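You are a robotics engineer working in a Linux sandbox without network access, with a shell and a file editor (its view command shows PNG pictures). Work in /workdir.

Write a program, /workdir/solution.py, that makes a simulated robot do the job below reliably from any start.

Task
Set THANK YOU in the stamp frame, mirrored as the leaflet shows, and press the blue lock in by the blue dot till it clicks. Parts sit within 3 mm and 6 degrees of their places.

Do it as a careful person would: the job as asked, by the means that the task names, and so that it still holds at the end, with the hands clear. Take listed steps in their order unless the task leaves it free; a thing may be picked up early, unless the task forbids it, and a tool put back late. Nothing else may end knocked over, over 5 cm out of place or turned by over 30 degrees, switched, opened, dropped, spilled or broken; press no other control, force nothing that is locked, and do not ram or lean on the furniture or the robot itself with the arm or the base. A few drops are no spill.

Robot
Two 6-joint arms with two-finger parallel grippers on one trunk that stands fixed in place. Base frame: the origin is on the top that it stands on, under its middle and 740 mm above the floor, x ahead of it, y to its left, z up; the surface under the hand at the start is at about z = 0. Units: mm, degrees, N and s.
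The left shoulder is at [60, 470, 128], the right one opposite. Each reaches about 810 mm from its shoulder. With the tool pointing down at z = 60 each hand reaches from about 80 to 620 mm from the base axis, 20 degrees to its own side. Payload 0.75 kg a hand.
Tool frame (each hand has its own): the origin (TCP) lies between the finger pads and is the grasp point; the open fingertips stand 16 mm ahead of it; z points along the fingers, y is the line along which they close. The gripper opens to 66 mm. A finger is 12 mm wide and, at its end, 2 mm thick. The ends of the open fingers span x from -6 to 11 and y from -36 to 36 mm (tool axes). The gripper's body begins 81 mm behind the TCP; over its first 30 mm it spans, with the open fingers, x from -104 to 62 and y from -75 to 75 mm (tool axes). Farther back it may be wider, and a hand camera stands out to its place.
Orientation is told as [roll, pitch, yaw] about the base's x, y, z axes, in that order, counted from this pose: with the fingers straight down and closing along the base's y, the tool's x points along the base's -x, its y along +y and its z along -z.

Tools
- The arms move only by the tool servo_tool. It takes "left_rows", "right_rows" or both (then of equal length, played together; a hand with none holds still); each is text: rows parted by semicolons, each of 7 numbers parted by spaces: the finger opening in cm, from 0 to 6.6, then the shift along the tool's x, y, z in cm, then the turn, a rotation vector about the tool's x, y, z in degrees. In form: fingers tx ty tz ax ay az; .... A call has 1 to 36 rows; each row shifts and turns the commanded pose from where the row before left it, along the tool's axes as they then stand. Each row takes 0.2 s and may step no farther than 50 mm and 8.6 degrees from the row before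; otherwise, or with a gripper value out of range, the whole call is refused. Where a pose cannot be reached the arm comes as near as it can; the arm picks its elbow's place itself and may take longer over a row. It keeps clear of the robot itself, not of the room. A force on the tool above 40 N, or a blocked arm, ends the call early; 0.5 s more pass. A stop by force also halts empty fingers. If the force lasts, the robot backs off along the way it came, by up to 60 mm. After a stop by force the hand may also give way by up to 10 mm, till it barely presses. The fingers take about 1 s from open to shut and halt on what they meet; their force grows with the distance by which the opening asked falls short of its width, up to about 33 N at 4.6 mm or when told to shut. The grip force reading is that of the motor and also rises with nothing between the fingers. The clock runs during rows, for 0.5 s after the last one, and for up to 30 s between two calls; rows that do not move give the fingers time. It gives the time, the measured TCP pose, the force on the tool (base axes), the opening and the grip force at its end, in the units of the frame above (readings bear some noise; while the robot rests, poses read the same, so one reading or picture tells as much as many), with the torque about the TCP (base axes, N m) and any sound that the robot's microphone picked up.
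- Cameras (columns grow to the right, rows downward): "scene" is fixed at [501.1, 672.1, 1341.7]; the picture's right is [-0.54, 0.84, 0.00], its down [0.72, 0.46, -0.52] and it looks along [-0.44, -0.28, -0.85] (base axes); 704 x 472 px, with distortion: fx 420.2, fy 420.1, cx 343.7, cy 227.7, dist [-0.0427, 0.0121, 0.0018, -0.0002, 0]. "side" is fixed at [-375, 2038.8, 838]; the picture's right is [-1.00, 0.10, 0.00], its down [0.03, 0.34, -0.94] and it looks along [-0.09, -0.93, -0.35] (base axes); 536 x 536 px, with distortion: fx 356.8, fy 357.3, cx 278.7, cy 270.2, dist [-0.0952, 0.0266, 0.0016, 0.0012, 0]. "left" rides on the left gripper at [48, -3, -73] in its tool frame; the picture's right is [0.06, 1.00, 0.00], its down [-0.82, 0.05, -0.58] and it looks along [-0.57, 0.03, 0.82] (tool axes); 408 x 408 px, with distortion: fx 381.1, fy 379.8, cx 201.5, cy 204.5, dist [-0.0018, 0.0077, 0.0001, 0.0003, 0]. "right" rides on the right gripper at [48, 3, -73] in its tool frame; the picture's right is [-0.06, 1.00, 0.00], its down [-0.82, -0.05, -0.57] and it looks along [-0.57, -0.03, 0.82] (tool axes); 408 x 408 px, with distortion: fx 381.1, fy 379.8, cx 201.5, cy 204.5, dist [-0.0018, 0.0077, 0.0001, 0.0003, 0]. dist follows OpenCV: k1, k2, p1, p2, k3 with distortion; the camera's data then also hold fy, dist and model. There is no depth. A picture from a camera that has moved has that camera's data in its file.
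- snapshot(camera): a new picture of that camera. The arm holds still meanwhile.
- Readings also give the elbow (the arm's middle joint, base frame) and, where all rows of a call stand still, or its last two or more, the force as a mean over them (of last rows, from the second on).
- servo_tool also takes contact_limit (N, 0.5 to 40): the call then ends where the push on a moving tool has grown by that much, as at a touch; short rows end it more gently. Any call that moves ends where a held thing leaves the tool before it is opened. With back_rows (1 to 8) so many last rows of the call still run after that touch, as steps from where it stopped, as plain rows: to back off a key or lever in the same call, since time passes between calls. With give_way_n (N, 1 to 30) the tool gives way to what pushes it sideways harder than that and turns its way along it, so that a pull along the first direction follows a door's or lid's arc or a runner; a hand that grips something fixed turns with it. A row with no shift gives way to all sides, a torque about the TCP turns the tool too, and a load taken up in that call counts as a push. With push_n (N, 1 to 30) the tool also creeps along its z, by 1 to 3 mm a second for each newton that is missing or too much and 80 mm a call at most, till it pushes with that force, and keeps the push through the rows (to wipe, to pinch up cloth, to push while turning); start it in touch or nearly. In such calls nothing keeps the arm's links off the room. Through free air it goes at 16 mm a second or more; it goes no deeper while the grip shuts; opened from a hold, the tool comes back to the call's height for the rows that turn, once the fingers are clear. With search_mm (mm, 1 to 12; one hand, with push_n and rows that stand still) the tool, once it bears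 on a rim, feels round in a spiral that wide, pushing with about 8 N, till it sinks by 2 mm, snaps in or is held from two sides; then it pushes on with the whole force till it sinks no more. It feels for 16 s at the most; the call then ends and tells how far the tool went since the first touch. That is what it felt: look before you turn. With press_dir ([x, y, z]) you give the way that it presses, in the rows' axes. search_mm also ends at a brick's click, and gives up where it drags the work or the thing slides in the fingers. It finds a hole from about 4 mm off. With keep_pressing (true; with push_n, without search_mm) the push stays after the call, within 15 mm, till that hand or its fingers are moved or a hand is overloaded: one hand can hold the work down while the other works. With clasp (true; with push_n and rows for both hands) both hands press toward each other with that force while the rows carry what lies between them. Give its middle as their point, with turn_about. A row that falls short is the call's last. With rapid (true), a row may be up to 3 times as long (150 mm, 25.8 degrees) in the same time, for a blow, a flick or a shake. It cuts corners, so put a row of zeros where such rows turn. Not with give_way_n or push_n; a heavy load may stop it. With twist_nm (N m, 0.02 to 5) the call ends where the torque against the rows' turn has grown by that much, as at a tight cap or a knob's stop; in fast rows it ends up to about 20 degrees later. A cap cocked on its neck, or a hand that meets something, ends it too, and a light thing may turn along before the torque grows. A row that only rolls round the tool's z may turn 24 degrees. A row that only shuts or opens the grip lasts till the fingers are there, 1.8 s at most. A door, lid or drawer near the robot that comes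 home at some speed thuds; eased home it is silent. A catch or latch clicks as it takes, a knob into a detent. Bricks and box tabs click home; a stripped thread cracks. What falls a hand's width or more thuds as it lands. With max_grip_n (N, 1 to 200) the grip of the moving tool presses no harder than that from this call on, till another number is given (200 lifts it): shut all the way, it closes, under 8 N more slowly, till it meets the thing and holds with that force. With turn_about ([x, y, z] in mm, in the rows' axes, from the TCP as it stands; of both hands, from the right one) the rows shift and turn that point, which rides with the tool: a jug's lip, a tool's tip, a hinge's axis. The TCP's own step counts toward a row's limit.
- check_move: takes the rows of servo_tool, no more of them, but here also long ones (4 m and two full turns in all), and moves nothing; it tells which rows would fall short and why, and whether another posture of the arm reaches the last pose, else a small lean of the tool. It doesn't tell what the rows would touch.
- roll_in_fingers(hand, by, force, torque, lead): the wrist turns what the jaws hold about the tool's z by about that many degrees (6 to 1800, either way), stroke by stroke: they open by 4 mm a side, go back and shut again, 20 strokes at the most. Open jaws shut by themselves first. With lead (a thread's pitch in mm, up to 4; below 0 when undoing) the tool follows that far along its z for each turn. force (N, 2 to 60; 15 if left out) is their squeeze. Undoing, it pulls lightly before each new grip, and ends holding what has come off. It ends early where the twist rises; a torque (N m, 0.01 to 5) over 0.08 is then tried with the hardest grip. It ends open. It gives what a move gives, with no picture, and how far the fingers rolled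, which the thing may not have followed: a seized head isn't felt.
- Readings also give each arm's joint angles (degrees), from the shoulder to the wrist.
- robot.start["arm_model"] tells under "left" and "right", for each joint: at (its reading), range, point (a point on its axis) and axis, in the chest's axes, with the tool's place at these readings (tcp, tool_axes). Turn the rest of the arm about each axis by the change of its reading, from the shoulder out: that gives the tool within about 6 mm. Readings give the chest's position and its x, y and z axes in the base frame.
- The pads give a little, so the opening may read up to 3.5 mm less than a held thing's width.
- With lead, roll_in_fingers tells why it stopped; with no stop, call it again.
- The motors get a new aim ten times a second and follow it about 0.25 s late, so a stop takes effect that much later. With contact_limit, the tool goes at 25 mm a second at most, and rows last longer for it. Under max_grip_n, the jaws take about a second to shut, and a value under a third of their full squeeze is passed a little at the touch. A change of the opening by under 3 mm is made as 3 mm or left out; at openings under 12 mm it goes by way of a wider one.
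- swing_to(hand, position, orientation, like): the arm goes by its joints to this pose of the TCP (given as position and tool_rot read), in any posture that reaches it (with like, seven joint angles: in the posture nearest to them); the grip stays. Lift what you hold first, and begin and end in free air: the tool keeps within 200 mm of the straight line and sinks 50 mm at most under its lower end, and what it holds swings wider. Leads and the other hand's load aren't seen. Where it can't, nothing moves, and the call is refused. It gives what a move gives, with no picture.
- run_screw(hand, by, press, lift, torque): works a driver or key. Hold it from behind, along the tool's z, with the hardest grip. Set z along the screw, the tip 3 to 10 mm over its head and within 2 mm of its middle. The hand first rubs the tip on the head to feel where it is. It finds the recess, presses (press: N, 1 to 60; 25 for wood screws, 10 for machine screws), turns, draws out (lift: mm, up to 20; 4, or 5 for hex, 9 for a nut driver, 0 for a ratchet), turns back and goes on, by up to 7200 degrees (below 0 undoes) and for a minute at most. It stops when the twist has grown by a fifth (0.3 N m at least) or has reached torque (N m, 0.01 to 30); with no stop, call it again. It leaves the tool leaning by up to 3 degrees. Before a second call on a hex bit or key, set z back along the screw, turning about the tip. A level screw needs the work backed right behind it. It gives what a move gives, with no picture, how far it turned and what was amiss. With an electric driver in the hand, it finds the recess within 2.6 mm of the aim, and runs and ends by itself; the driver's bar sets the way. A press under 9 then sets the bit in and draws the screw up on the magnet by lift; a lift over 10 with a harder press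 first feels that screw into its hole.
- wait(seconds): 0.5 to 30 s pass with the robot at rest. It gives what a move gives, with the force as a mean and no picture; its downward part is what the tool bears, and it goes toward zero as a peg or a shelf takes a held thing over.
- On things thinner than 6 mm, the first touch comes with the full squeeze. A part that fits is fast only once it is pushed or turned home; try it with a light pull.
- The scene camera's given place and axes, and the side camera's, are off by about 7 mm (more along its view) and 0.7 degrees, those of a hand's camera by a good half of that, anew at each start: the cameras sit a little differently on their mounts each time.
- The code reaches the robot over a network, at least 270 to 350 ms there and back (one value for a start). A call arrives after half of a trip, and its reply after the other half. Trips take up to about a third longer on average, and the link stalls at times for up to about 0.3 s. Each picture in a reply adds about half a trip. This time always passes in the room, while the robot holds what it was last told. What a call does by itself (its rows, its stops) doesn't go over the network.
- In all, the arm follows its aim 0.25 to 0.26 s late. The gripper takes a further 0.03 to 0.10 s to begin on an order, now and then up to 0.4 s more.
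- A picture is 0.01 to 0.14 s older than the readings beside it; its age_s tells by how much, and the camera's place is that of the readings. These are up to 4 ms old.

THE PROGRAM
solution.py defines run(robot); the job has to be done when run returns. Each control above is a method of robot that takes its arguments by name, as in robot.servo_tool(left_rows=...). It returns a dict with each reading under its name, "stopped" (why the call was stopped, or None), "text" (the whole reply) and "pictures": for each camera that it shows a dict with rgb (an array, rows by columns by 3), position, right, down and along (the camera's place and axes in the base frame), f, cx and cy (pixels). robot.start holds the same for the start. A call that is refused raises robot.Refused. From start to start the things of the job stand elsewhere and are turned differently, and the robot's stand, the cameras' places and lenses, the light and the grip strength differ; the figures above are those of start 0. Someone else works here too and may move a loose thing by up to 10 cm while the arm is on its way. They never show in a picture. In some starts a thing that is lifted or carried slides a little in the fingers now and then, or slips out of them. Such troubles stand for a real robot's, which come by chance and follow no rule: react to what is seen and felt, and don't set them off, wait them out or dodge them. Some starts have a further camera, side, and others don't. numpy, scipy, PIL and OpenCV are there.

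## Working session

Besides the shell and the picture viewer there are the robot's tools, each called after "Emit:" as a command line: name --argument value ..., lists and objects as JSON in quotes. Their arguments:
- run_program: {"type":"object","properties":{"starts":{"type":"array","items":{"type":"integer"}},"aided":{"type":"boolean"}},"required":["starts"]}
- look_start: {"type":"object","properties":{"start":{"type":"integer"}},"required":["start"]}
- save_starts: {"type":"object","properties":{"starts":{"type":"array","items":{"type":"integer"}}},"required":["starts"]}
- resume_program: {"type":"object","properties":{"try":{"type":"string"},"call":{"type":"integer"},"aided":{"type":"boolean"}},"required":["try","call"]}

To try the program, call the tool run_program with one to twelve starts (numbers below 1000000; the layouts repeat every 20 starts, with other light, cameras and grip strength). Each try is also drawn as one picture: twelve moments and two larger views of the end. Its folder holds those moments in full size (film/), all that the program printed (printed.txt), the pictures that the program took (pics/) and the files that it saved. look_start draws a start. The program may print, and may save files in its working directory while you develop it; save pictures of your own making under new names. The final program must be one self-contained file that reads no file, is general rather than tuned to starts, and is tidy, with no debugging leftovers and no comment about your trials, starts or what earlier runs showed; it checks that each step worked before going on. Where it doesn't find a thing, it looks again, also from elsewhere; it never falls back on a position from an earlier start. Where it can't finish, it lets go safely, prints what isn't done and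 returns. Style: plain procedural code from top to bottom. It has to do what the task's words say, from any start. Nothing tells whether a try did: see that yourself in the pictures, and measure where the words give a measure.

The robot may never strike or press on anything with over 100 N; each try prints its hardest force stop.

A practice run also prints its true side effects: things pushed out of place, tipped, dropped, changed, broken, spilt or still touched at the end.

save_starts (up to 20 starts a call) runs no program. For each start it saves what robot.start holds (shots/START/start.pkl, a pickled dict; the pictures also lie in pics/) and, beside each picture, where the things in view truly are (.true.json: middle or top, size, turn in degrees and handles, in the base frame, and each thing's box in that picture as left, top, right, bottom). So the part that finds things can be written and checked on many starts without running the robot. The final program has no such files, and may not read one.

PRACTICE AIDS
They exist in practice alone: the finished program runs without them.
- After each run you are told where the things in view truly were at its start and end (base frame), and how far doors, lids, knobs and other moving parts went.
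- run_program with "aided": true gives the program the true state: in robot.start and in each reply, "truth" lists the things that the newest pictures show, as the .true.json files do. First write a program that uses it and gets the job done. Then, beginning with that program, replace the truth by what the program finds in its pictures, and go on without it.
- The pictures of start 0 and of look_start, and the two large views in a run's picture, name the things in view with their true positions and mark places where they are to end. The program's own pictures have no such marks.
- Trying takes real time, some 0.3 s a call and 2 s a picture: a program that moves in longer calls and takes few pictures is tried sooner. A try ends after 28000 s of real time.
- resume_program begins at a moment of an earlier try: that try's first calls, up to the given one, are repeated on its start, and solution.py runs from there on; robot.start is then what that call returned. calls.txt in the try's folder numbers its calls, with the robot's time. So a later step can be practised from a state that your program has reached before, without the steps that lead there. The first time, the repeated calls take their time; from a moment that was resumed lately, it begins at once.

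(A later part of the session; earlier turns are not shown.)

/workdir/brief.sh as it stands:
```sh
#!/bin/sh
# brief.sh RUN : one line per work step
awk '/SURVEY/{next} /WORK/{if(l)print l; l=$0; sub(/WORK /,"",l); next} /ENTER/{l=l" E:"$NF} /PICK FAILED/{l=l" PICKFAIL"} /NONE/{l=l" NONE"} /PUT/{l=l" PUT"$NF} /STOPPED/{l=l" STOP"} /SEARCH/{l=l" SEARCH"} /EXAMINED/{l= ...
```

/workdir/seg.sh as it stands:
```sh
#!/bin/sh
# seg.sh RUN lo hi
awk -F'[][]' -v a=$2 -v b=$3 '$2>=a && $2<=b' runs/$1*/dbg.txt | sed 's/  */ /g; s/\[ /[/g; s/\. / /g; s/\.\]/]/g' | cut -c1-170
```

Emit:
run_program --starts '[43,44,48,46]' --aided true

```text
start 43: the program ran to its end; ended at 624 s after 274 calls; force stops 0; side effects: none; picture: runs/016_start43/film.png
truly, at the start (base frame, mm): letter u block middle [355.0, 245.0, 29.0], turned -86.0 degrees; letter o block middle [367.0, 33.0, 29.0], turned 158.0 degrees; letter y block middle [407.0, -187.0, 29.0], turned -137.0 degrees; spacer block middle [397.0, -72.0, 26.0], turned 16.0 degrees; letter k block middle [342.0, -36.0, 29.0], turned 42.0 degrees; letter n block middle [230.0, 8.0, 29.0], turned 178.0 degrees; letter a block middle [361.0, 333.0, 12.0], turned 38.0 degrees; letter h block middle [428.0, -23.0, 29.0], turned -120.0 degrees; letter t block middle [472.0, 85.0, 29.0], turned -80.0 degrees; type lock middle [386.0, 83.0, 20.0], turned 145.0 degrees; letter l block middle [360.0, -120.0, 29.0], turned -82.0 degrees; letter w block middle [435.0, -85.0, 29.0], turned -86.0 degrees; stamp frame middle [280.0, 30.0, 25.0], turned -90.0 degrees; type board middle [355.0, 30.0, 10.0], turned -90.0 degrees; letter e block middle [360.0, 180.0, 29.0], turned -82.0 degrees; leaflet middle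 [622.0, -49.0, 133.0], turned -90.0 degrees
truly, at the end (base frame, mm): letter u block middle [355.0, 245.0, 29.0], turned -86.0 degrees; letter o block middle [367.0, 33.0, 29.0], turned 158.0 degrees; letter y block middle [407.0, -187.0, 29.0], turned -137.0 degrees; spacer block middle [397.0, -72.0, 26.0], turned 16.0 degrees; letter k block middle [282.0, 21.0, 41.0], turned -90.0 degrees; letter n block middle [282.0, 1.0, 41.0], turned 90.0 degrees; letter a block middle [282.0, -22.0, 41.0], turned -90.0 degrees; letter h block middle [282.0, -44.0, 41.0], turned -90.0 degrees; letter t block middle [282.0, -63.0, 41.0], turned -90.0 degrees; type lock middle [386.0, 82.0, 20.0], turned 146.0 degrees; yellow tea towel middle [363.0, -392.0, 8.0], its own corners [[211.0, -347.0, 1.0], [213.0, -478.0, 1.0], [258.0, -437.0, 6.0], [424.0, -284.0, 1.0]], 35% lying open; letter e block middle [360.0, 180.0, 29.0], turned -82.0 degrees; orange t-shirt middle [131.0, 728.0, 32.0], its own corners (two of the hem, then the upper outer ends) [[136.0, 649.0, 1.0], [127.0, 721.0, 1.0], [229.0, 777.0, 1.0], [54.0, 673.0, 1.0]], the middle of its top edge [153.0, 812.0, 5.0], 20% lying open; letter l block middle [360.0, -120.0, 29.0], turned -82.0 degrees; letter w block middle [435.0, -85.0, 29.0], turned -86.0 degrees
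Not done: not set: spacer, Y, O, U, lock
calls 274 pics 108 cpu 118

start 44: the program ran to its end; ended at 864 s after 396 calls; force stops 0; side effects: none; picture: runs/016_start44/film.png
truly, at the start (base frame, mm): letter u block middle [419.0, -14.0, 29.0], turned -40.0 degrees; letter o block middle [429.0, -293.0, 16.0], turned 16.0 degrees; letter y block middle [461.0, -136.0, 29.0], turned 118.0 degrees; spacer block middle [374.0, -237.0, 26.0], turned -87.0 degrees; letter k block middle [195.0, -142.0, 17.0], turned 15.0 degrees; letter n block middle [169.0, 36.0, 14.0], turned -131.0 degrees; letter a block middle [406.0, 148.0, 29.0], turned 140.0 degrees; letter h block middle [482.0, 6.0, 29.0], turned -39.0 degrees; letter t block middle [351.0, -27.0, 29.0], turned 28.0 degrees; type lock middle [414.0, 49.0, 20.0], turned -96.0 degrees; letter l block middle [360.0, -120.0, 29.0], turned -82.0 degrees; letter e block middle [360.0, 180.0, 29.0], turned -82.0 degrees; letter w block middle [435.0, -85.0, 29.0], turned -86.0 degrees; stamp frame middle [280.0, 30.0, 25.0], turned -90.0 degrees; type board middle [355.0, 30.0, 10.0], turned -90.0 degrees; leaflet middle [621.0, 47.0, 133.0], turned -91.0 degrees
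truly, at the end (base frame, mm): letter u block middle [284.0, 98.0, 41.0], turned -91.0 degrees; letter o block middle [284.0, 75.0, 41.0], turned 89.0 degrees; letter y block middle [283.0, 51.0, 41.0], turned -91.0 degrees; spacer block middle [283.0, 33.0, 38.0], turned 89.0 degrees; letter k block middle [283.0, 18.0, 41.0], turned -91.0 degrees; letter n block middle [283.0, -3.0, 41.0], turned -91.0 degrees; letter a block middle [283.0, -26.0, 41.0], turned -91.0 degrees; type lock middle [284.0, 118.0, 39.0], turned 89.0 degrees; yellow tea towel middle [363.0, -392.0, 8.0], its own corners [[211.0, -347.0, 1.0], [213.0, -478.0, 1.0], [258.0, -437.0, 6.0], [424.0, -284.0, 1.0]], 35% lying open; letter e block middle [361.0, 177.0, 29.0], turned -82.0 degrees; orange t-shirt middle [131.0, 728.0, 32.0], its own corners (two of the hem, then the upper outer ends) [[136.0, 649.0, 1.0], [127.0, 721.0, 1.0], [229.0, 777.0, 1.0], [54.0, 673.0, 1.0]], the middle of its top edge [153.0, 812.0, 5.0], 20% lying open; letter l block middle [362.0, -123.0, 29.0], turned -82.0 degrees; letter w block middle [436.0, -88.0, 29.0], turned -86.0 degrees
THANK YOU is set and the lock has clicked.
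calls 396 pics 139 cpu 127

start 48: the program ran to its end; ended at 776 s after 353 calls; force stops 0; side effects: none; picture: runs/016_start48/film.png
truly, at the start (base frame, mm): letter u block middle [355.0, 245.0, 29.0], turned -86.0 degrees; letter o block middle [467.0, 57.0, 29.0], turned 98.0 degrees; letter y block middle [385.0, -211.0, 29.0], turned -52.0 degrees; spacer block middle [425.0, 140.0, 26.0], turned 97.0 degrees; letter k block middle [196.0, -103.0, 17.0], turned 37.0 degrees; letter n block middle [296.0, 290.0, 29.0], turned -28.0 degrees; letter a block middle [471.0, 11.0, 29.0], turned -30.0 degrees; letter h block middle [420.0, -135.0, 29.0], turned -146.0 degrees; letter t block middle [406.0, 95.0, 29.0], turned 70.0 degrees; type lock middle [404.0, -1.0, 20.0], turned 78.0 degrees; letter l block middle [360.0, -120.0, 29.0], turned -82.0 degrees; letter e block middle [360.0, 180.0, 29.0], turned -82.0 degrees; letter w block middle [435.0, -85.0, 29.0], turned -86.0 degrees; stamp frame middle [280.0, 30.0, 25.0], turned -90.0 degrees; type board middle [355.0, 30.0, 10.0], turned -90.0 degrees; yellow tea towel middle [363.0, -392.0, 8.0], its own corners [[211.0, -347.0, 1.0], [213.0, -478.0, 1.0], [258.0, -437.0, 6.0], [424.0, -284.0, 1.0]], 35% lying open
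truly, at the end (base frame, mm): letter u block middle [282.0, 103.0, 41.0], turned -91.0 degrees; letter o block middle [282.0, 80.0, 41.0], turned 90.0 degrees; letter y block middle [282.0, 56.0, 41.0], turned -90.0 degrees; letter k block middle [281.0, 23.0, 41.0], turned -90.0 degrees; letter n block middle [281.0, 2.0, 41.0], turned -90.0 degrees; letter a block middle [281.0, -21.0, 41.0], turned -90.0 degrees; letter h block middle [281.0, -43.0, 41.0], turned -91.0 degrees; letter t block middle [281.0, -62.0, 41.0], turned -91.0 degrees; type lock middle [282.0, 123.0, 39.0], turned -91.0 degrees; yellow tea towel middle [363.0, -392.0, 8.0], its own corners [[211.0, -347.0, 1.0], [213.0, -478.0, 1.0], [258.0, -437.0, 6.0], [424.0, -284.0, 1.0]], 35% lying open; letter e block middle [360.0, 180.0, 29.0], turned -82.0 degrees; orange t-shirt middle [131.0, 728.0, 32.0], its own corners (two of the hem, then the upper outer ends) [[136.0, 649.0, 1.0], [127.0, 721.0, 1.0], [229.0, 777.0, 1.0], [54.0, 673.0, 1.0]], the middle of its top edge [153.0, 812.0, 5.0], 20% lying open; letter l block middle [360.0, -120.0, 29.0], turned -82.0 degrees; letter w block middle [435.0, -85.0, 29.0], turned -86.0 degrees
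THANK YOU is set and the lock has clicked.
calls 353 pics 122 cpu 120

start 46: the program ran to its end; ended at 906 s after 417 calls; force stops 0; side effects: none; picture: runs/016_start46/film.png
truly, at the start (base frame, mm): letter u block middle [352.0, -81.0, 29.0], turned -74.0 degrees; letter o block middle [518.0, -42.0, 14.0], turned -100.0 degrees; letter y block middle [433.0, -12.0, 29.0], turned -100.0 degrees; spacer block middle [401.0, -87.0, 26.0], turned 178.0 degrees; letter k block middle [197.0, -231.0, 17.0], turned 103.0 degrees; letter n block middle [307.0, 196.0, 29.0], turned 30.0 degrees; letter a block middle [432.0, 186.0, 29.0], turned 78.0 degrees; letter h block middle [462.0, 107.0, 29.0], turned -46.0 degrees; letter t block middle [419.0, -178.0, 29.0], turned 122.0 degrees; type lock middle [477.0, 153.0, 20.0], turned 1.0 degrees; letter e block middle [360.0, 180.0, 29.0], turned -82.0 degrees; stamp frame middle [280.0, 30.0, 25.0], turned -90.0 degrees; type board middle [355.0, 30.0, 10.0], turned -90.0 degrees; letter l block middle [360.0, -120.0, 29.0], turned -82.0 degrees; letter w block middle [435.0, -85.0, 29.0], turned -86.0 degrees; leaflet middle [635.0, 30.0, 133.0], turned -91.0 degrees
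truly, at the end (base frame, mm): letter u block middle [282.0, 101.0, 41.0], turned -91.0 degrees; letter o block middle [281.0, 78.0, 41.0], turned 89.0 degrees; letter y block middle [281.0, 54.0, 41.0], turned -91.0 degrees; letter k block middle [281.0, 21.0, 41.0], turned -91.0 degrees; letter n block middle [280.0, 0.0, 41.0], turned -91.0 degrees; letter a block middle [280.0, -23.0, 41.0], turned -91.0 degrees; letter h block middle [280.0, -45.0, 41.0], turned 89.0 degrees; letter t block middle [280.0, -64.0, 41.0], turned -91.0 degrees; type lock middle [282.0, 121.0, 39.0], turned 89.0 degrees; yellow tea towel middle [363.0, -392.0, 8.0], its own corners [[211.0, -347.0, 1.0], [213.0, -478.0, 1.0], [258.0, -437.0, 6.0], [424.0, -284.0, 1.0]], 35% lying open; letter e block middle [360.0, 179.0, 29.0], turned -82.0 degrees; orange t-shirt middle [131.0, 728.0, 32.0], its own corners (two of the hem, then the upper outer ends) [[136.0, 649.0, 1.0], [127.0, 721.0, 1.0], [229.0, 777.0, 1.0], [54.0, 673.0, 1.0]], the middle of its top edge [153.0, 812.0, 5.0], 20% lying open; letter l block middle [360.0, -121.0, 29.0], turned -82.0 degrees; letter w block middle [435.0, -86.0, 29.0], turned -86.0 degrees
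THANK YOU is set and the lock has clicked.
calls 417 pics 142 cpu 135
```

```bash
cd /workdir && for s in 43 44 46 48; do echo == $s; ./brief.sh 016_start$s; done
```

```text
== 43
[65] T 0 T[473.5 85.7 28.6] ln0 s0.80 t=161 E:True c1
[84] H 0 H[430.1 -22.8 28.5] ln0 s0.71 t=198 PICKFAIL
[86] H 1 H[430.1 -22.8 28.5] ln0 s0.71 t=201 PICKFAIL
[89] H 2 H[456.4 28.1 28.8] ln0 s0.83 t=212 E:True c1
[110] H 3 H[283.4 -44.9 40.6] ln0 s0.84 t=256
[112] A 0 None t=263 EXAM
[119] A 1 A[360.5 332.1 13.2] ln0 s0.71 t=287 PUT0.0 c2
[134] A 2 A[463.3 212.4 29.6] ln0 s0.64 t=323 E:True c3
[151] N 0 N[230.8 6.7 28.9] ln0 s0.66 t=358 E:True c4
[169] K 0 K[344.5 -35.9 29.1] ln0 s0.74 t=400 E:True c5
[187] spacer 0 spacer[399.9 -72.2 27.7] ln0 s0.68 t=437 PICKFAIL
[193] spacer 1 None t=455 SEARCH
[195] spacer 2 spacer[399.1 -71.9 26.5] ln0 s0.77 t=457 PICKFAIL
[200] spacer 3 None t=468 SEARCH
[202] spacer 4 spacer[399.4 -72.1 26.5] ln0 s0.78 t=471 PICKFAIL
[207] spacer 5 None t=481 SEARCH
[209] spacer 6 spacer[399.2 -72.1 26.5] ln0 s0.78 t=484 PICKFAIL
[214] spacer 7 None t=495 SEARCH
[216] spacer 8 spacer[399.3 -72. 26.5] ln0 s0.77 t=498 PICKFAIL
[221] spacer 9 None t=510 SEARCH
[223] spacer 10 spacer[399.2 -72. 26.5] ln0 s0.77 t=513 PICKFAIL
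[228] spacer 11 None t=524 SEARCH
[230] spacer 12 spacer[399.5 -72.2 26.5] ln0 s0.78 t=527 PICKFAIL
[235] spacer 13 None t=538 SEARCH
[237] spacer 14 spacer[399.3 -71.9 26.5] ln0 s0.77 t=541 PICKFAIL
[242] spacer 15 None t=553 SEARCH
[244] spacer 16 spacer[399.4 -72. 26.5] ln0 s0.78 t=556 PICKFAIL
[249] spacer 17 None t=567 SEARCH
[251] spacer 18 spacer[399.2 -72.2 26.5] ln0 s0.78 t=570 PICKFAIL
[256] spacer 19 None t=582 SEARCH
[258] spacer 20 spacer[399.3 -71.8 26.5] ln0 s0.77 t=584 PICKFAIL
[263] spacer 21 None t=596 SEARCH
[265] spacer 22 spacer[399.2 -72. 26.5] ln0 s0.78 t=599 PICKFAIL
[270] spacer 23 None t=611 SEARCH
== 44
[65] T 0 T[355.2 -28.2 28.4] ln0 s0.80 t=162 E:True c1
[86] H 0 H[486.9 3.2 27.3] ln0 s0.81 t=205 E:True c2
[104] A 0 A[409.1 146.8 28.6] ln0 s0.82 t=240 PICKFAIL
[106] A 1 A[409.1 146.8 28.6] ln0 s0.82 t=244 E:True c3
[123] N 0 None t=276 EXAM
[129] N 1 N[173.1 32.6 14.7] ln1 s0.82 t=291 PUT1.0 c3
[144] N 2 N[469.9 168.3 28. ] ln0 s0.72 t=322 PUT0.0 c3
[161] N 3 N[429.5 267.2 31.4] ln1 s0.59 t=364 E:True c4
[179] K 0 K[199.4 -144.9 17.6] ln0 s0.73 t=399 E:True c5
[205] spacer 0 spacer[377.9 -242.3 26.2] ln0 s0.72 t=449 E:True c5
[222] spacer 1 spacer[285.2 33.8 37.8] ln0 s0.81 t=485
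[224] Y 0 Y[465.4 -139. 27.9] ln0 s0.78 t=490 E:True c7
[241] O 0 None t=528 EXAM PUT1.0 c7
[262] O 1 None t=573 EXAM PUT1.0 c7
[286] O 2 None t=635 EXAM
[290] O 3 O[429.4 266.9 28.1] ln0 s0.69 t=647 PUT0.0 c7
[307] O 4 O[347.6 266.5 30.1] ln0 s0.59 t=686 E:True c8
[325] U 0 U[424.2 -15.3 27.9] ln0 s0.83 t=722 E:True c9
[344] lock 0 lock[417.4 45.1 20.5] ln0 s0.41 t=756 PUT0.0 c9
[361] lock 1 lock[307.9 267.3 28.1] ln0 s0.59 t=797 E:True c9
[386] lock 2 lock[287.1 114.4 39.1] ln0 s0.85 t=842 PRESS snap']
== 46
[65] T 0 T[416.9 -179.5 28.2] ln0 s0.68 t=164 E:True c1
[85] H 0 H[460.6 107.5 28.2] ln0 s0.75 t=206 E:True c2
[104] A 0 A[429.6 187.1 28.3] ln0 s0.72 t=245 E:True c3
[124] N 0 N[304.5 196.9 28.1] ln0 s0.71 t=284 E:True c4
[143] K 0 K[195.2 -232.4 16.4] ln0 s0.76 t=325 E:True c4
[164] K 1 K[277.8 20.5 40.9] ln0 s0.73 t=368
[166] spacer 0 spacer[399.3 -86.1 26.2] ln0 s0.76 t=374 E:True c5
[191] spacer 1 spacer[277.9 36.8 38.5] ln0 s0.81 t=417
[195] Y 0 Y[431.5 -10.8 28.4] ln0 s0.76 t=426 E:True c7
[215] O 0 None t=463 EXAM PUT1.0 c7
[236] O 1 None t=507 EXAM
[241] O 2 O[403.8 52.5 26.8] ln0 s0.66 t=524 PUT0.0 c7
[256] O 3 O[462.5 267.9 28.8] ln0 s0.52 t=562 E:True c8
[273] U 0 U[352.2 -83.2 28.3] ln0 s0.52 t=597 E:True c9
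[294] lock 0 None t=636 SEARCH
[296] lock 1 lock[475.4 154.2 20.6] ln0 s0.91 t=642 PUT1.0 c9
[311] lock 2 lock[422.6 68.7 20.2] ln0 s0.89 t=672 PUT0.0 c9
[331] lock 3 lock[421.6 265.8 26.3] ln0 s0.44 t=721 E:True c9
[350] lock 4 lock[278.2 120.2 38.4] ln0 s0.62 t=760 PRESS
[359] lock 5 lock[278.1 120.4 38.1] ln0 s0.62 t=780 PUT1.0 c9
[374] lock 6 lock[462.4 228.5 20.4] ln1 s0.83 t=811 PUT0.0 c9
[389] lock 7 lock[323.1 268.6 27.1] ln0 s0.50 t=846 E:True c9
[408] lock 8 lock[279.5 119.9 38.2] ln0 s0.58 t=885 PRESS snap']
== 48
[65] T 0 T[409.3 97.6 28.2] ln0 s0.72 t=168 E:True c1
[83] H 0 H[423.4 -132.8 28.2] ln0 s0.74 t=204 E:True c2
[101] A 0 A[474.1 14. 28.7] ln0 s0.79 t=241 PICKFAIL
[104] A 1 A[448. -31.6 28.6] ln0 s0.69 t=251 E:True c3
[122] N 0 N[298.9 292.6 28.4] ln0 s0.82 t=283 PICKFAIL
[125] N 1 N[298.9 292.6 28.4] ln0 s0.82 t=296 E:True c4
[144] K 0 K[198.6 -101.7 16.5] ln0 s0.70 t=331 E:True c5
[165] spacer 0 spacer[427.8 143.4 26. ] ln0 s0.76 t=377 E:True c6
[183] Y 0 Y[389.3 -210.4 28.5] ln0 s0.78 t=412 E:True c7
[207] O 0 O[470.7 59.5 27.9] ln0 s0.73 t=458 E:True c8
[225] U 0 U[358.1 247.2 29.5] ln0 s0.74 t=494 E:True c9
[242] lock 0 lock[407.5 1.4 19.7] ln0 s0.73 t=528 PUT0.0 c9
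[257] lock 1 lock[427.1 270.5 27.2] ln0 s0.45 t=563 E:True c9
[275] lock 2 lock[283.2 121.9 37.5] ln0 s0.67 t=602 PRESS
[285] lock 3 lock[283.2 122.1 37.4] ln0 s0.67 t=624 PUT1.0 c9
[302] lock 4 lock[444.8 270.4 19.8] ln1 s0.87 t=659 PUT0.0 c9
[321] lock 5 lock[423.1 267.1 26.4] ln0 s0.43 t=713 E:True c9
[343] lock 6 lock[285. 126.1 37.6] ln0 s0.91 t=754 PRESS snap']
```

```bash
cd /workdir && cat p5.py
```

```text
# ---------------------------------------------------------------- finding the parts

def family(name):
    return 'unread' if name in STROKES else name


def pixels_per_mm(view, point):
    return view.focal.mean() / max((point - view.camera[:3, 3]) @ view.camera[:3, 2], 20)


def table_scale(view):
    return pixels_per_mm(view, backproject(view, view.centre, 20))


def material_maps(world, view):
    """For each family of parts, how much each pixel looks like it. Glare beside a letter block may be part of it."""
    frame = cover(view, [carry(world.frame, CORNERS * FRAME_SIZE)], 3)
    letters = np.where(frame, np.maximum(view.wood, view.pink), view.warm)
    letters = cv2.morphologyEx((letters * view.free).astype(np.float32), cv2.MORPH_CLOSE, disc(1))
    beside = cv2.dilate(cv2.erode(letters, disc(1)), disc(6 * table_scale(view)))
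    letters = np.maximum(letters, 0.8 * view.glare * beside * view.free)
    return dict(unread=letters, lock=view.blue, spacer=None)


def ground_height(world, point):
    for pose, size, top in [(world.frame, CHANNEL_SIZE, CHANNEL_FLOOR), (world.frame, FRAME_SIZE, FRAME_TOP),
                            (world.board, BOARD_SIZE, BOARD_TOP)]:
        if (np.abs(carry(invert(pose), point[None])[0, :2]) < size[:2] / 2).all():
            return top
    return 0.0


def half_height(poses, sizes):
    return (np.abs(poses[..., 2, :3]) * sizes).sum(-1) / 2


def squared_up(pose):
    """The pose turned the least that makes one of its faces level."""
    axis = np.abs(pose[2, :3]).argmax()
    up = pose[:3, axis] * np.sign(pose[2, axis])
    return nudge(pose, np.r_[0, 0, 0, unit(np.cross(up, Z)) * np.arccos(min(up[2], 1))])


def lean(pose):
    return np.arccos(min(np.abs(pose[2, :3]).max(), 1))


def along_ray(view, poses, heights):
    """The poses moved along their lines of sight to given heights."""
    eye, offsets = view.camera[:3, 3], poses[..., :3, 3] - view.camera[:3, 3]
    return make_pose(poses[..., :3, :3], eye + offsets * ((heights - eye[2]) / offsets[..., 2])[..., None])


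def uncovered(view, depth, points):
    """Whether the points within a part are in the picture, with nothing before the part."""
    return in_sight(view, depth, points + 8 * unit(view.camera[:3, 3] - points))


def whiteness(view, poses, size):
    """How much the uppermost face of each box is white, and brighter than what lies beyond its four sides."""
    order = (np.abs(poses[:, 2, :3]).argmax(1)[:, None] + [1, 2, 0]) % 3
    axes = np.take_along_axis(np.swapaxes(poses[:, :3, :3], 1, 2), order[..., None], 1)
    axes = axes * np.where(axes[:, 2:, 2:] < 0, -1, 1)
    rim = np.array([[[a, b, 1] if k else [b, a, 1] for b in (-0.6, 0, 0.6)] for k in (0, 1) for a in (-1, 1)]).reshape(-1, 3)
    inner, outer = [project(view, (rim * size[order][:, None] / 2 + np.trunc(rim) * [out, out, 0]) @ axes + poses[:, None, :3, 3])
                    for out in (-2, 2.5)]
    light = sample(view.light, inner)
    sides = np.sort(ramp((light - sample(view.light, outer)).reshape(-1, 4, 3).mean(2), 0, 0.15), 1)
    return sides[:, 1] * (0.6 + 0.4 * sides[:, 0]) * (sample(view.white, inner) * ramp(light, -0.15, 0.1)).mean(1)


def fit_part(view, name, starts, widths, resting, depth, material, reaches, spacing=4):
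    """Fits a part from several starts, and gives the results from the best down."""
    scale = pixels_per_mm(view, starts[0, :3, 3])
    tip = np.where(resting, 0.7, 25) * DEG
    spread = np.column_stack(np.broadcast_arrays(8, 8, np.where(resting, 1.5, 3), tip, tip, 25 * DEG, 0.2 * (name == 'unread')))
    reaches = [max(reach * scale, 1) for reach in reaches]
    fit = fit_edges(view, part_edges(name, spacing), starts, spread, reaches, depth, material, widths / SIZES[name][0])
    sizes = SIZES[name] * np.column_stack([fit.stretch, np.ones((len(starts), 2))])
    points = carry(fit.poses, INNARDS * sizes[:, None])
    shown = uncovered(view, depth, points)
    if name == 'spacer':
        filled = whiteness(view, fit.poses, SIZES[name])
    else:
        filled = (sample(material, project(view, points)) * shown).sum(1) / (shown.sum(1) + 0.1)
    merits = fit.score * filled * (fit.seen / scale) ** 0.4 * np.where(resting, 1, 0.88) * (np.abs(sizes[:, 0] - 22) < 11)
    return [SimpleNamespace(name=name, pose=fit.poses[k], size=sizes[k], resting=resting[k], merit=merits[k],
                            score=fit.score[k] * filled[k], shown=shown[k].mean(), match=0, doubts=0)
            for k in np.argsort(-merits)]


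def refit(view, guesses, depth, material, reaches=(2, 1.2, 0.7, 0.5, 0.4)):
    starts, widths, resting = map(np.array, zip(*[(guess.pose, guess.size[0], guess.resting) for guess in guesses]))
    return fit_part(view, guesses[0].name, starts, widths, resting, depth, material, reaches)


@functools.cache
def postures():
    """Ways for a box to lie, on a face or tipped about a level edge, and whether each is on a face."""
    faces = [turn(Z, 0), turn(X, np.pi / 2), turn(Y, np.pi / 2)]
    tipped = [face @ turn(axis, angle * DEG) for face, axis in zip(faces + faces[:1], (X, Y, Z, Y))
              for angle in (-60, -30, 30, 60)]
    tipped = tipped[:4] + tipped[-4:] + [faces[1] @ turn(Z, angle * DEG) for angle in (-60, -30, 30, 60)]
    poses = turn(Z, np.arange(0, 180, 15) * DEG) @ np.array(faces + tipped)[:, None]
    return poses.reshape(-1, 4, 4), np.arange(poses.shape[0] * 12) < 36


def find_box(world, view, name, pixel, depth, material):
    """The boxes that fit best around a pixel, in whatever way they lie."""
    poses, resting = postures()
    spot = backproject(view, pixel, 20)
    grounds = {ground_height(world, spot + offset) for offset in grid([-14, 0, 14], [-14, 0, 14], [0])}
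    starts = []
    for ground, width in itertools.product(sorted(grounds), (18, 24) if name == 'unread' else SIZES[name][:1]):
        heights = ground + half_height(poses, np.r_[width, SIZES[name][1:]])
        chosen = resting | (ground == min(grounds) and width != 18)
        starts.append((along_ray(view, shift(spot) @ poses, heights)[chosen], np.full(chosen.sum(), width), resting[chosen]))
    rough = fit_part(view, name, *map(np.concatenate, zip(*starts)), depth, material, (5, 4, 2.5, 1.5, 1), spacing=9)
    best = [guess for guess in rough if guess.resting][:14] + [guess for guess in rough if not guess.resting][:12]
    fits = refit(view, [settled(world, view, guess) for guess in best], depth, material)
    return sorted(fits, key=lambda fit: -fit.merit * (1 if fit.resting or len(grounds) > 1 else 0.85))


def settled(world, view, guess):
    """The guess put down on the ground, and on a face if it nearly is."""
    resting = guess.resting or lean(guess.pose) < 6 * DEG
    pose = squared_up(guess.pose) if resting else guess.pose
    corners = carry(pose, CORNERS * guess.size)
    if resting:
        height = ground_height(world, pose[:3, 3]) + half_height(pose, guess.size)
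    else:
        height = pose[2, 3] + max(ground_height(world, corner) - corner[2] for corner in corners[np.argsort(corners[:, 2])[:2]])
    return SimpleNamespace(**{**vars(guess), 'pose': along_ray(view, pose, height), 'resting': resting})


@functools.cache
def letter_patterns():
    """Points on a face, in parts of its size, and each letter's ink there."""
    points = grid(*[np.linspace(-0.44, 0.44, 20)] * 2)
    inks = np.array([sample(cv2.GaussianBlur(ink_picture(letter) * 1.0, (0, 0), 7), (points * SIZES[letter][:2] * 8 + 128)[None])[0]
                     for letter in STROKES])
    return points, unit(inks - inks.mean(1, keepdims=True))


def face_matches(view, surface, size, depth, least_facing=0.25):
    """How well a face of a box matches each letter. None if it isn't in view."""
    points, inks = letter_patterns()
    spots = carry(surface, np.column_stack([points * size[:2], np.full(len(points), 0.8)]))
    if unit(view.camera[:3, 3] - surface[:3, 3]) @ surface[:3, 2] < least_facing or in_sight(view, depth, spots[None]).mean() < 0.85:
        return None
    dark = -sample(view.light, project(view, spots)[None])[0]
    return dict(zip(STROKES, inks @ unit(dark - dark.mean()) * (dark.std() > 0.12)))


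def read_letter(view, box, depth):
    """The likeliest letters on the box's faces, each with the pose that it would give the part."""
    faces = [turn(Z, 0), turn(X, np.pi)] + [turn(axis, side * np.pi / 2) for axis in (X, Y) for side in (-1, 1)]
    readings = []
    for face, quarter in itertools.product(faces, range(4)):
        facing = face @ turn(Z, quarter * np.pi / 2)
        size = np.abs(box.size @ facing[:3, :3])
        surface = box.pose @ facing @ shift(Z * size[2] / 2)
        readings += [(match, letter, surface) for letter, match in (face_matches(view, surface, size, depth) or {}).items()]
    readings = sorted(readings, key=lambda reading: -reading[0])[:4]
    return [SimpleNamespace(name=letter, size=SIZES[letter], pose=surface @ shift(-Z * SIZES[letter][2] / 2),
                            resting=box.resting, match=match) for match, letter, surface in readings if match > 0.35]


def letter_match(view, part, depth):
    return max([guess.match for guess in read_letter(view, part, depth)
                if guess.name == part.name and guess.pose[:3, 1] @ part.pose[:3, 1] > 0.9], default=0)


def identify(world, view, boxes, depth, material):
    """The letter that one of the boxes shows, fitted by its strokes, or None."""
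    guesses = sorted([guess for box in boxes for guess in read_letter(view, box, depth)], key=lambda guess: -guess.match)
    best = None
    for name in list(dict.fromkeys(guess.name for guess in guesses))[:3]:
        fit = refit(view, [settled(world, view, guess) for guess in guesses if guess.name == name][:3], depth, material)[0]
        fit.match = letter_match(view, fit, depth)
        if fit.match > 0.7 and (best is None or fit.match * fit.score > best.match * best.score):
            best = fit
    return best


def find_part(world, view, name, pixel, depth, material):
    """The part around a pixel. The lock's top can't be seen, so it is taken to be where it last was."""
    boxes = find_box(world, view, name, pixel, depth, material)
    if name == 'lock' and name in world.last_seen:
        boxes[0].pose = nearest_turn(boxes[0].pose, box_turns(), world.last_seen[name])
    return name == 'unread' and identify(world, view, boxes[:6], depth, material) or boxes[0]


def follow(world, view, thing, depth, material):
    """What the picture shows where a thing was: the thing again, another, or None."""
    near = [SimpleNamespace(**{**vars(thing), 'pose': shift(offset) @ thing.pose, 'resting': resting})
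            for offset in np.vstack([0 * X, 3 * X, -3 * X, 3 * Y, -3 * Y]) for resting in {thing.resting, True}]
    same = refit(view, [settled(world, view, guess) for guess in near], depth, material, (3, 2, 1.2, 0.7, 0.5, 0.4))[0]
    same.match = letter_match(view, same, depth) if thing.name in STROKES else 0
    if same.match > 0.8 and same.score > 0.5:
        return same
    found = find_part(world, view, family(thing.name), project(view, thing.pose[:3, 3]), depth, material)
    return max([part for part in (same, found) if convincing(world, part)], default=None,
               key=lambda part: part.merit * (1.2 if part is same else 1) * (1.6 if part.match > 0.7 else 1))


def plain_top_shows(world, view, name):
    """Whether the picture has the colour of the spacer or the lock where its top would be in the line."""
    colour = view.blue if name == 'lock' else view.white * ramp(view.light, -0.8, -0.5)
    top = carry(world.frame @ slot(name), grid([-0.3, -0.15, 0], [-0.3, 0, 0.3], [0.5]) * SIZES[name])
    return sample(colour, project(view, top)[None]).mean() > 0.6


def follow_into_line(world, view, thing, depth, material):
    """Counts a part as set once a picture shows it at its place, and gives back one that is still loose.
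    It shows few edges there, so it gets three looks."""
    if thing.name in STROKES:
        near = [SimpleNamespace(**{**vars(thing), 'pose': squared_up(thing.pose) @ shift(X * along), 'resting': True})
                for along in (0, -3, 3)]
        same = refit(view, near, depth, material)[0]
        shows = letter_match(view, same, depth) > 0.72 - 0.1 * thing.doubts
    else:
        same, shows = thing, plain_top_shows(world, view, thing.name)
        same.pose = nearest_turn(world.frame @ slot(thing.name), box_turns(), thing.pose)
    if not shows:
        thing.doubts += 1
        return thing if thing.doubts < 3 else None
    if is_next(world, same) and in_line(world, same) and same.name != 'lock':
        world.count += 1
        return None
    return same


def check_line(world, view, depth):
    """The fingers work beside the last parts of the line. If three pictures running show something else in a
    letter's place, it and those behind it count as loose again."""
    for name in [name for name in LINE[:world.count][-2:] if name in STROKES]:
        face = world.frame @ slot(name) @ shift(Z * SIZES[name][2] / 2)
        matches = face_matches(view, face, SIZES[name], depth, 0.6)
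        if matches is not None:
            world.doubts[name] = 0 if matches[name] > 0.35 else world.doubts.get(name, 0) + 1
        if world.doubts.get(name) == 3:
            world.things += [SimpleNamespace(name=loose, pose=world.frame @ slot(loose), size=SIZES[loose], resting=True,
                                             score=0.5, shown=0.5, match=0, doubts=0)
                             for loose in LINE[LINE.index(name):world.count]]
            world.count, world.doubts = LINE.index(name), {}
            return


def intrudes(part, boxes):
    points = carry(part.pose, INNARDS * part.size)
    return any(box_distance(points, *box).min() < -2 for box in boxes)


def convincing(world, part):
    """Whether a fit is good, near the board, and not in the place of something solid."""
    return (part.score > (0.2 if part.match > 0.78 else 0.38) and part.shown > 0.5
            and box_distance(part.pose[:3, 3], world.board, BOARD_SIZE) < 170
            and not intrudes(part, frame_boxes(world) + line_boxes(world)))


def sight_leaflet(world, view, depth):
    """Fits the line on which the leaflet stands."""
    edges = np.array(edge_line(-200 * X, 200 * X, 8, (-Y, -Y), -Z))
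    offsets = np.arange(-24, 25, 6)
    starts = shift(offsets[:, None] * world.board[:3, 1]) @ world.leaflet
    paper = view.white * ramp(view.light, -0.2, 0.1)
    fit = fit_edges(view, edges, starts, np.r_[8, 0, 0, 0, 0, 1 * DEG, 0], [6, 4, 2, 1.3, 1.3], depth, paper)
    best = (fit.score - 0.004 * np.abs(offsets)).argmax()
    if fit.score[best] > 0.45 and fit.seen[best] > 120:
        world.leaflet = fit.poses[best]


def find_shift(view, edges, steps, spread, depth, material):
    """Fits edges that are given in the view's own axes, from some steps away, and favours the nearer fits.
    Gives the pose, its score and the pixels seen."""
    fit = fit_edges(view, edges, nudge(np.eye(4), steps), spread, [7, 5, 3, 2, 1.5, 1.5], depth, material)
    scores = fit.score * np.minimum(fit.seen / (0.7 * fit.seen.max() + 1), 1) - 0.15 * ramp(length(fit.poses[:, :3, 3]), 1, 9)
    best = scores.argmax()
    return fit.poses[best], scores[best], fit.seen[best]


def line_edges(world):
    """The edges of the frame and of the letters set in it, in the frame's axes."""
    edges = [frame_edges()]
    for name in set(LINE[:world.count]) & set(STROKES):
        ink = part_edges(name, 3)[part_edges(name, 3)[:, 5, 0] == 1]
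        ink[:, 0] += slot(name)[:3, 3]
        edges.append(ink)
    return np.vstack(edges)


def follow_frame(world, view, depth):
    """Follows the frame, for the board may slide: across the channel by its long edges, and along it by its ends,
    its dot and the letters in it. False if it isn't seen."""
    dark = np.maximum(view.warm, view.grey) * ramp(view.light, 0, -0.3)
    edges = line_edges(world)
    lengthwise = np.abs(unit(edges[:, 1])[:, 0])
    long_edges, cross_edges = edges[(lengthwise > 0.99) & (edges[:, 5, 0] == 0)], edges[lengthwise < 0.8]
    spread = np.r_[0, 2.5, 1, 0.15 * DEG, 0.15 * DEG, 1 * DEG, 0]
    for places, headings in [([-3, 0, 3], [0]), (range(-24, 25, 6), [-4, 0, 4])]:
        steps = grid([0], places, [0], [0], [0], np.array(headings) * DEG)
        across, score, seen = find_shift(seen_from(view, world.frame), long_edges, steps, spread, depth, dark)
        if score > 0.27 and seen > 180:
            break
    else:
        return False
    pose, steps = world.frame @ across, grid(range(-21, 22, 3), *[[0]] * 5)
    along, score, seen = find_shift(seen_from(view, pose), cross_edges, steps, np.r_[2.5, [0] * 6], depth, dark)
    if score > 0.3 and seen > 40:
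        pose = pose @ along
    world.frame = shift(pose[:3, 3]) @ turn(Z, np.arctan2(pose[1, 0], pose[0, 0]))
    seated = world.frame @ turn(Z, world.frame_turn) @ shift([0, 75, BOARD_TOP / 2 - pose[2, 3]])
    if length((seated - world.board)[:3, 3]) > 10:
        world.board = seated
    return True


def measure_grip(world, view):
    """Fits the held part between the fingers, in the tool's axes: where it was, unless it has plainly slid."""
    arm, part = view.arm, view.arm.held
    material = material_maps(world, view)[family(part.name)]
    depth = depth_map(view, [(world.frame, FRAME_SIZE)] + part_boxes(world))
    local = seen_from(view, view.tool)
    edges, stretch = part_edges(part.name, 2), part.size[0] / SIZES[part.name][0]
    first, to_beat = arm.grip, 0.2
    for places, tilts, slack in [([0], [0], 1), ([-3, 0, 3], [-6, 0, 6], 2.5), (range(-9, 13, 3), range(-48, 49, 8), 2.5)]:
        starts = nudge(first, grid(places, [0], places, [0], np.array(tilts) * DEG, [0]))
        spread = np.r_[slack, 0.5, slack, 0.5 * DEG, 2.5 * slack * DEG, 0.5 * DEG, 0]
        fit = fit_edges(local, edges, starts, spread, [9, 6, 4, 3, 2, 2], depth, material, np.full(len(starts), stretch))
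        scores = fit.score * np.minimum(fit.seen / (0.7 * np.median(fit.seen) + 1), 1)
        if scores.max() > to_beat:
            arm.grip, to_beat = fit.poses[scores.argmax()], scores.max() + 0.08
        if to_beat > 0.62 and slack > 1:
            break
    return to_beat - 0.08


def seed_maps(world, view, materials):
    """Where each family of parts may be: its colour, but not on the leaflet, the towel's stripes or the dark frame."""
    scale = table_scale(view)
    small, large = [np.ones((2 * round(size * scale) + 1,) * 2, np.uint8) for size in (2, 20)]
    sheet = carry(world.leaflet, grid(np.linspace(-0.5, 0.5, 9), [0], np.linspace(0, 1, 9)) * LEAFLET_SIZE)
    allowed = view.free & ~cover(view, [sheet], 2)
    towel = cv2.morphologyEx(cv2.morphologyEx(view.yellow.astype(np.uint8), cv2.MORPH_OPEN, small), cv2.MORPH_CLOSE, large)
    light = np.where(allowed, view.light, -3).astype(np.float32)
    pale = view.white * ramp(light - cv2.morphologyEx(light, cv2.MORPH_OPEN, large), 0.08, 0.22) * (light > 0.03) * (towel == 0)
    lit = np.where(cover(view, [carry(world.frame, CORNERS * FRAME_SIZE)], 3), ramp(view.light, -0.6, -0.35), 1)
    letters = materials['unread'] * lit * np.maximum(view.vivid, view.glare)
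    return dict(unread=letters * allowed, lock=materials['lock'] * allowed, spacer=pale)


def keep(world, part):
    """Lists a loose part in place of those that it overlaps. A letter is known in one place only."""
    def overlaps(pose, size):
        return min(box_distance(pose[:3, 3], part.pose, part.size), box_distance(part.pose[:3, 3], pose, size)) < 2

    if any(overlaps(*box) for box in line_boxes(world)):
        return
    world.things = [thing for thing in world.things if not overlaps(thing.pose, thing.size)]
    if part.name in STROKES:
        for twin in [part] if part.name in LINE[:world.count] else [thing for thing in world.things if thing.name == part.name]:
            twin.name = 'unread'
    world.things.append(part)
    world.last_seen[part.name] = part.pose


def observe(world, view):
    """Brings the frame's place and the list of loose things up to date with a picture."""
    load = [] if view.arm.held is None else [(view.tool @ view.arm.grip, view.arm.held.size)]
    view.shows_frame = follow_frame(world, view, depth_map(view, part_boxes(world) + load))
    if view.shows_frame:
        check_line(world, view, depth_map(view, part_boxes(world) + load))
    materials = material_maps(world, view)
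    backdrop = depth_map(view, [(world.frame, FRAME_SIZE), (world.board, BOARD_SIZE)] + load)

    def depth_without(skip):
        return np.minimum(backdrop, depth_map(view, part_boxes(world, skip)))

    for thing in sorted(world.things, key=lambda thing: length(thing.pose[:3, 3] - view.camera[:3, 3])):
        points = carry(thing.pose, INNARDS * thing.size)[None]
        if uncovered(view, backdrop, points).mean() > 0.7 and any(thing is other for other in world.things):
            depth = depth_without(thing)
            if uncovered(view, depth, points).mean() > min(thing.shown, 0.85):
                world.things = [other for other in world.things if other is not thing]
                follower = follow_into_line if in_line(world, thing) else follow
                part = follower(world, view, thing, depth, materials[family(thing.name)])
                if part is not None:
                    keep(world, part)
    sight_leaflet(world, view, depth_without(None))
    scale = table_scale(view)
    for name, seeds in seed_maps(world, view, materials).items():
        for _ in range(8):
            seeds = seeds * ~cover(view, [carry(pose, CORNERS * size) for pose, size in part_boxes(world) + load], 2 * scale)
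            fill = cv2.GaussianBlur(seeds.astype(np.float32), (0, 0), 6 * scale, borderType=cv2.BORDER_CONSTANT)
            _, most, _, pixel = cv2.minMaxLoc(fill)
            if most < (0.35 if name == 'spacer' else 0.55):
                break
            part = find_part(world, view, name, np.array(pixel, float), depth_without(None), materials[name])
            if convincing(world, part) and not intrudes(part, part_boxes(world) + load):
                keep(world, part)
            seeds = cv2.circle(seeds.astype(np.float32), pixel, round(13 * scale), 0, -1)
```

```bash
cd /workdir && ./seg.sh 016_start43 187 207; cat rep.py | head -60
```

```text
[187] RELEASED count 5 
[187] WORK spacer 0 spacer[399.9 -72.2 27.7] ln0 s0.68 t=437
[187] grasp spacer[399.9 -72.2 27.7] ln0 s0.68 right ax1 tilt 0 c1.0 d1.1 s6.0 off [2.5 4 ]
[189] travel right [49 35 64 3 82 -147] err [-0.2 0.4 -0.5 0.1 0.1 -0.3] tcp [394 -78 86]
[190] grasp spacer[399.7 -72 28.1] ln0 s0.78 right ax1 tilt 0 c0.0 d1.1 s6.0 off [2.5 4 ]
[191] glide [397 -73 47] miss [1.3 -1.1 -2.3 -0.2 0.2 0 ] F [4 3 6]
[192] PICK FAILED
[193] glide [398 -74 70] miss [-0.1 1.5 -1.9 -0.5 -0.2 -0.2] F [0 -0 -9]
[193] WORK spacer 1 None t=455
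[193] SEARCH spacer
[194] travel right [58 18 78 -27 65 -126] err [-0.2 0.4 -0.3 0.5 0.1 -0.3] tcp [406 -80 194]
[195] WORK spacer 2 spacer[399.1 -71.9 26.5] ln0 s0.77 t=457
[195] grasp spacer[399.1 -71.9 26.5] ln0 s0.77 right ax2 tilt 0 c1.0 d1.1 s6.0 off [2.5 4 ]
[196] travel right [49 36 64 3 82 -147] err [-0 0.3 -0.5 -0.2 0.1 0.2] tcp [394 -77 87]
[197] grasp spacer[399.6 -71.8 28.1] ln0 s0.81 right ax2 tilt 0 c0.0 d1.1 s6.0 off [2.5 4 ]
[198] glide [397 -73 47] miss [0.8 -0.9 -2.3 -0.1 0.3 -0 ] F [3 4 5]
[199] PICK FAILED
[200] glide [398 -74 70] miss [1.3 1.8 -1.7 -0.1 0.2 -0.2] F [-1 -0 -8]
[200] WORK spacer 3 None t=468
[200] SEARCH spacer
[201] travel right [54 13 85 -16 53 -151] err [-0.1 0.5 -0.7 -0 0.4 -0.2] tcp [407 -76 196]
[202] WORK spacer 4 spacer[399.4 -72.1 26.5] ln0 s0.78 t=471
[202] grasp spacer[399.4 -72.1 26.5] ln0 s0.78 right ax1 tilt 0 c1.0 d1.1 s6.0 off [2.5 4 ]
[203] travel right [49 36 64 3 82 -147] err [-0.1 0.4 -0.5 -0.1 0 0.1] tcp [394 -77 85]
[204] grasp spacer[399.6 -71.8 28.1] ln0 s0.81 right ax1 tilt 0 c0.0 d1.1 s6.0 off [2.5 4 ]
[205] glide [397 -73 47] miss [1.6 1.1 -1 -0 0.2 -0.2] F [4 4 6]
[206] PICK FAILED
[207] glide [399 -72 70] miss [0.4 2.3 -1.4 0 0.1 0.3] F [-1 -1 -9]
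[207] WORK spacer 5 None t=481
[207] SEARCH spacer
# rep.py RUN call... : re-run perception on logged pictures from the saved states and draw the result
from dlib import *
def state(run,i):
    d=sorted(glob.glob('runs/'+run+'*'))[-1]
    if d not in CACHE: CACHE[d]=pickle.load(open(d+'/states.pkl','rb')),calls(run)[1]
    S,L=CACHE[d];w=pickle.loads(S[i-1]);w.last_seen={k:p if p.ndim==2 else shift(p) for k,p in w.last_seen.items()};w.tried=[t for t in w.tried if isinstance(t,tuple)];r=L[i-1][2];h,p=shot(r);arm=w.arms[h=='right'];v=make_view(arm,p,arm.width);read_colours(v);v.rgb=p['rgb'];return w,v,r
CACHE={}
def picture(w,v,i,k=1):
    im=cv2.resize(v.rgb[...,::-1],None,fx=k,fy=k,interpolation=cv2.INTER_CUBIC)
    for t in w.things:
        if (t.pose[:3,3]-v.camera[:3,3])@v.camera[:3,2]>30:
            draw(im,v,t,dict(unread=(0,0,255),spacer=(255,0,255)).get(t.name,(0,255,0)),k);cv2.putText(im,'%.2f'%t.score,tuple((project(v,t.pose[:3,3])*k).astype(int).tolist()),0,.45,(255,255,255),1)
    if v.arm.held is not None: draw(im,v,SimpleNamespace(name=v.arm.held.name,size=v.arm.held.size,pose=v.tool@v.arm.grip),(255,255,0),k)
    e=frame_edges()[:,0];e=carry(w.frame,e[e[:,2]>12]);e=e[(e-v.camera[:3,3])@v.camera[:3,2]>30]
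    for p in project(v,e)*k: cv2.circle(im,(int(p[0]*16),int(p[1]*16)),16,(0,255,255),-1,cv2.LINE_AA,4)
    cv2.putText(im,str(i),(4,24),0,.9,(0,255,0),2);return im
def rerun(w,v):
    arm=v.arm
    if arm.held is not None and holding(arm): measure_grip(w,v)
    observe(w,v)
if __name__=='__main__':
    o=[];ids=[]
    for a in sys.argv[2:]:
        if '-' in a: lo,hi=map(int,a.split('-'));ids+=[i+1 for i,l in enumerate(calls(sys.argv[1])[1]) if l[0]=='snapshot' and lo<=i+1<=hi]
        else: ids.append(int(a))
    for i in ids:
        w,v,r=state(sys.argv[1],i);rerun(w,v);o.append(picture(w,v,i))
    montage(o,4,'v/a.png',1)
```

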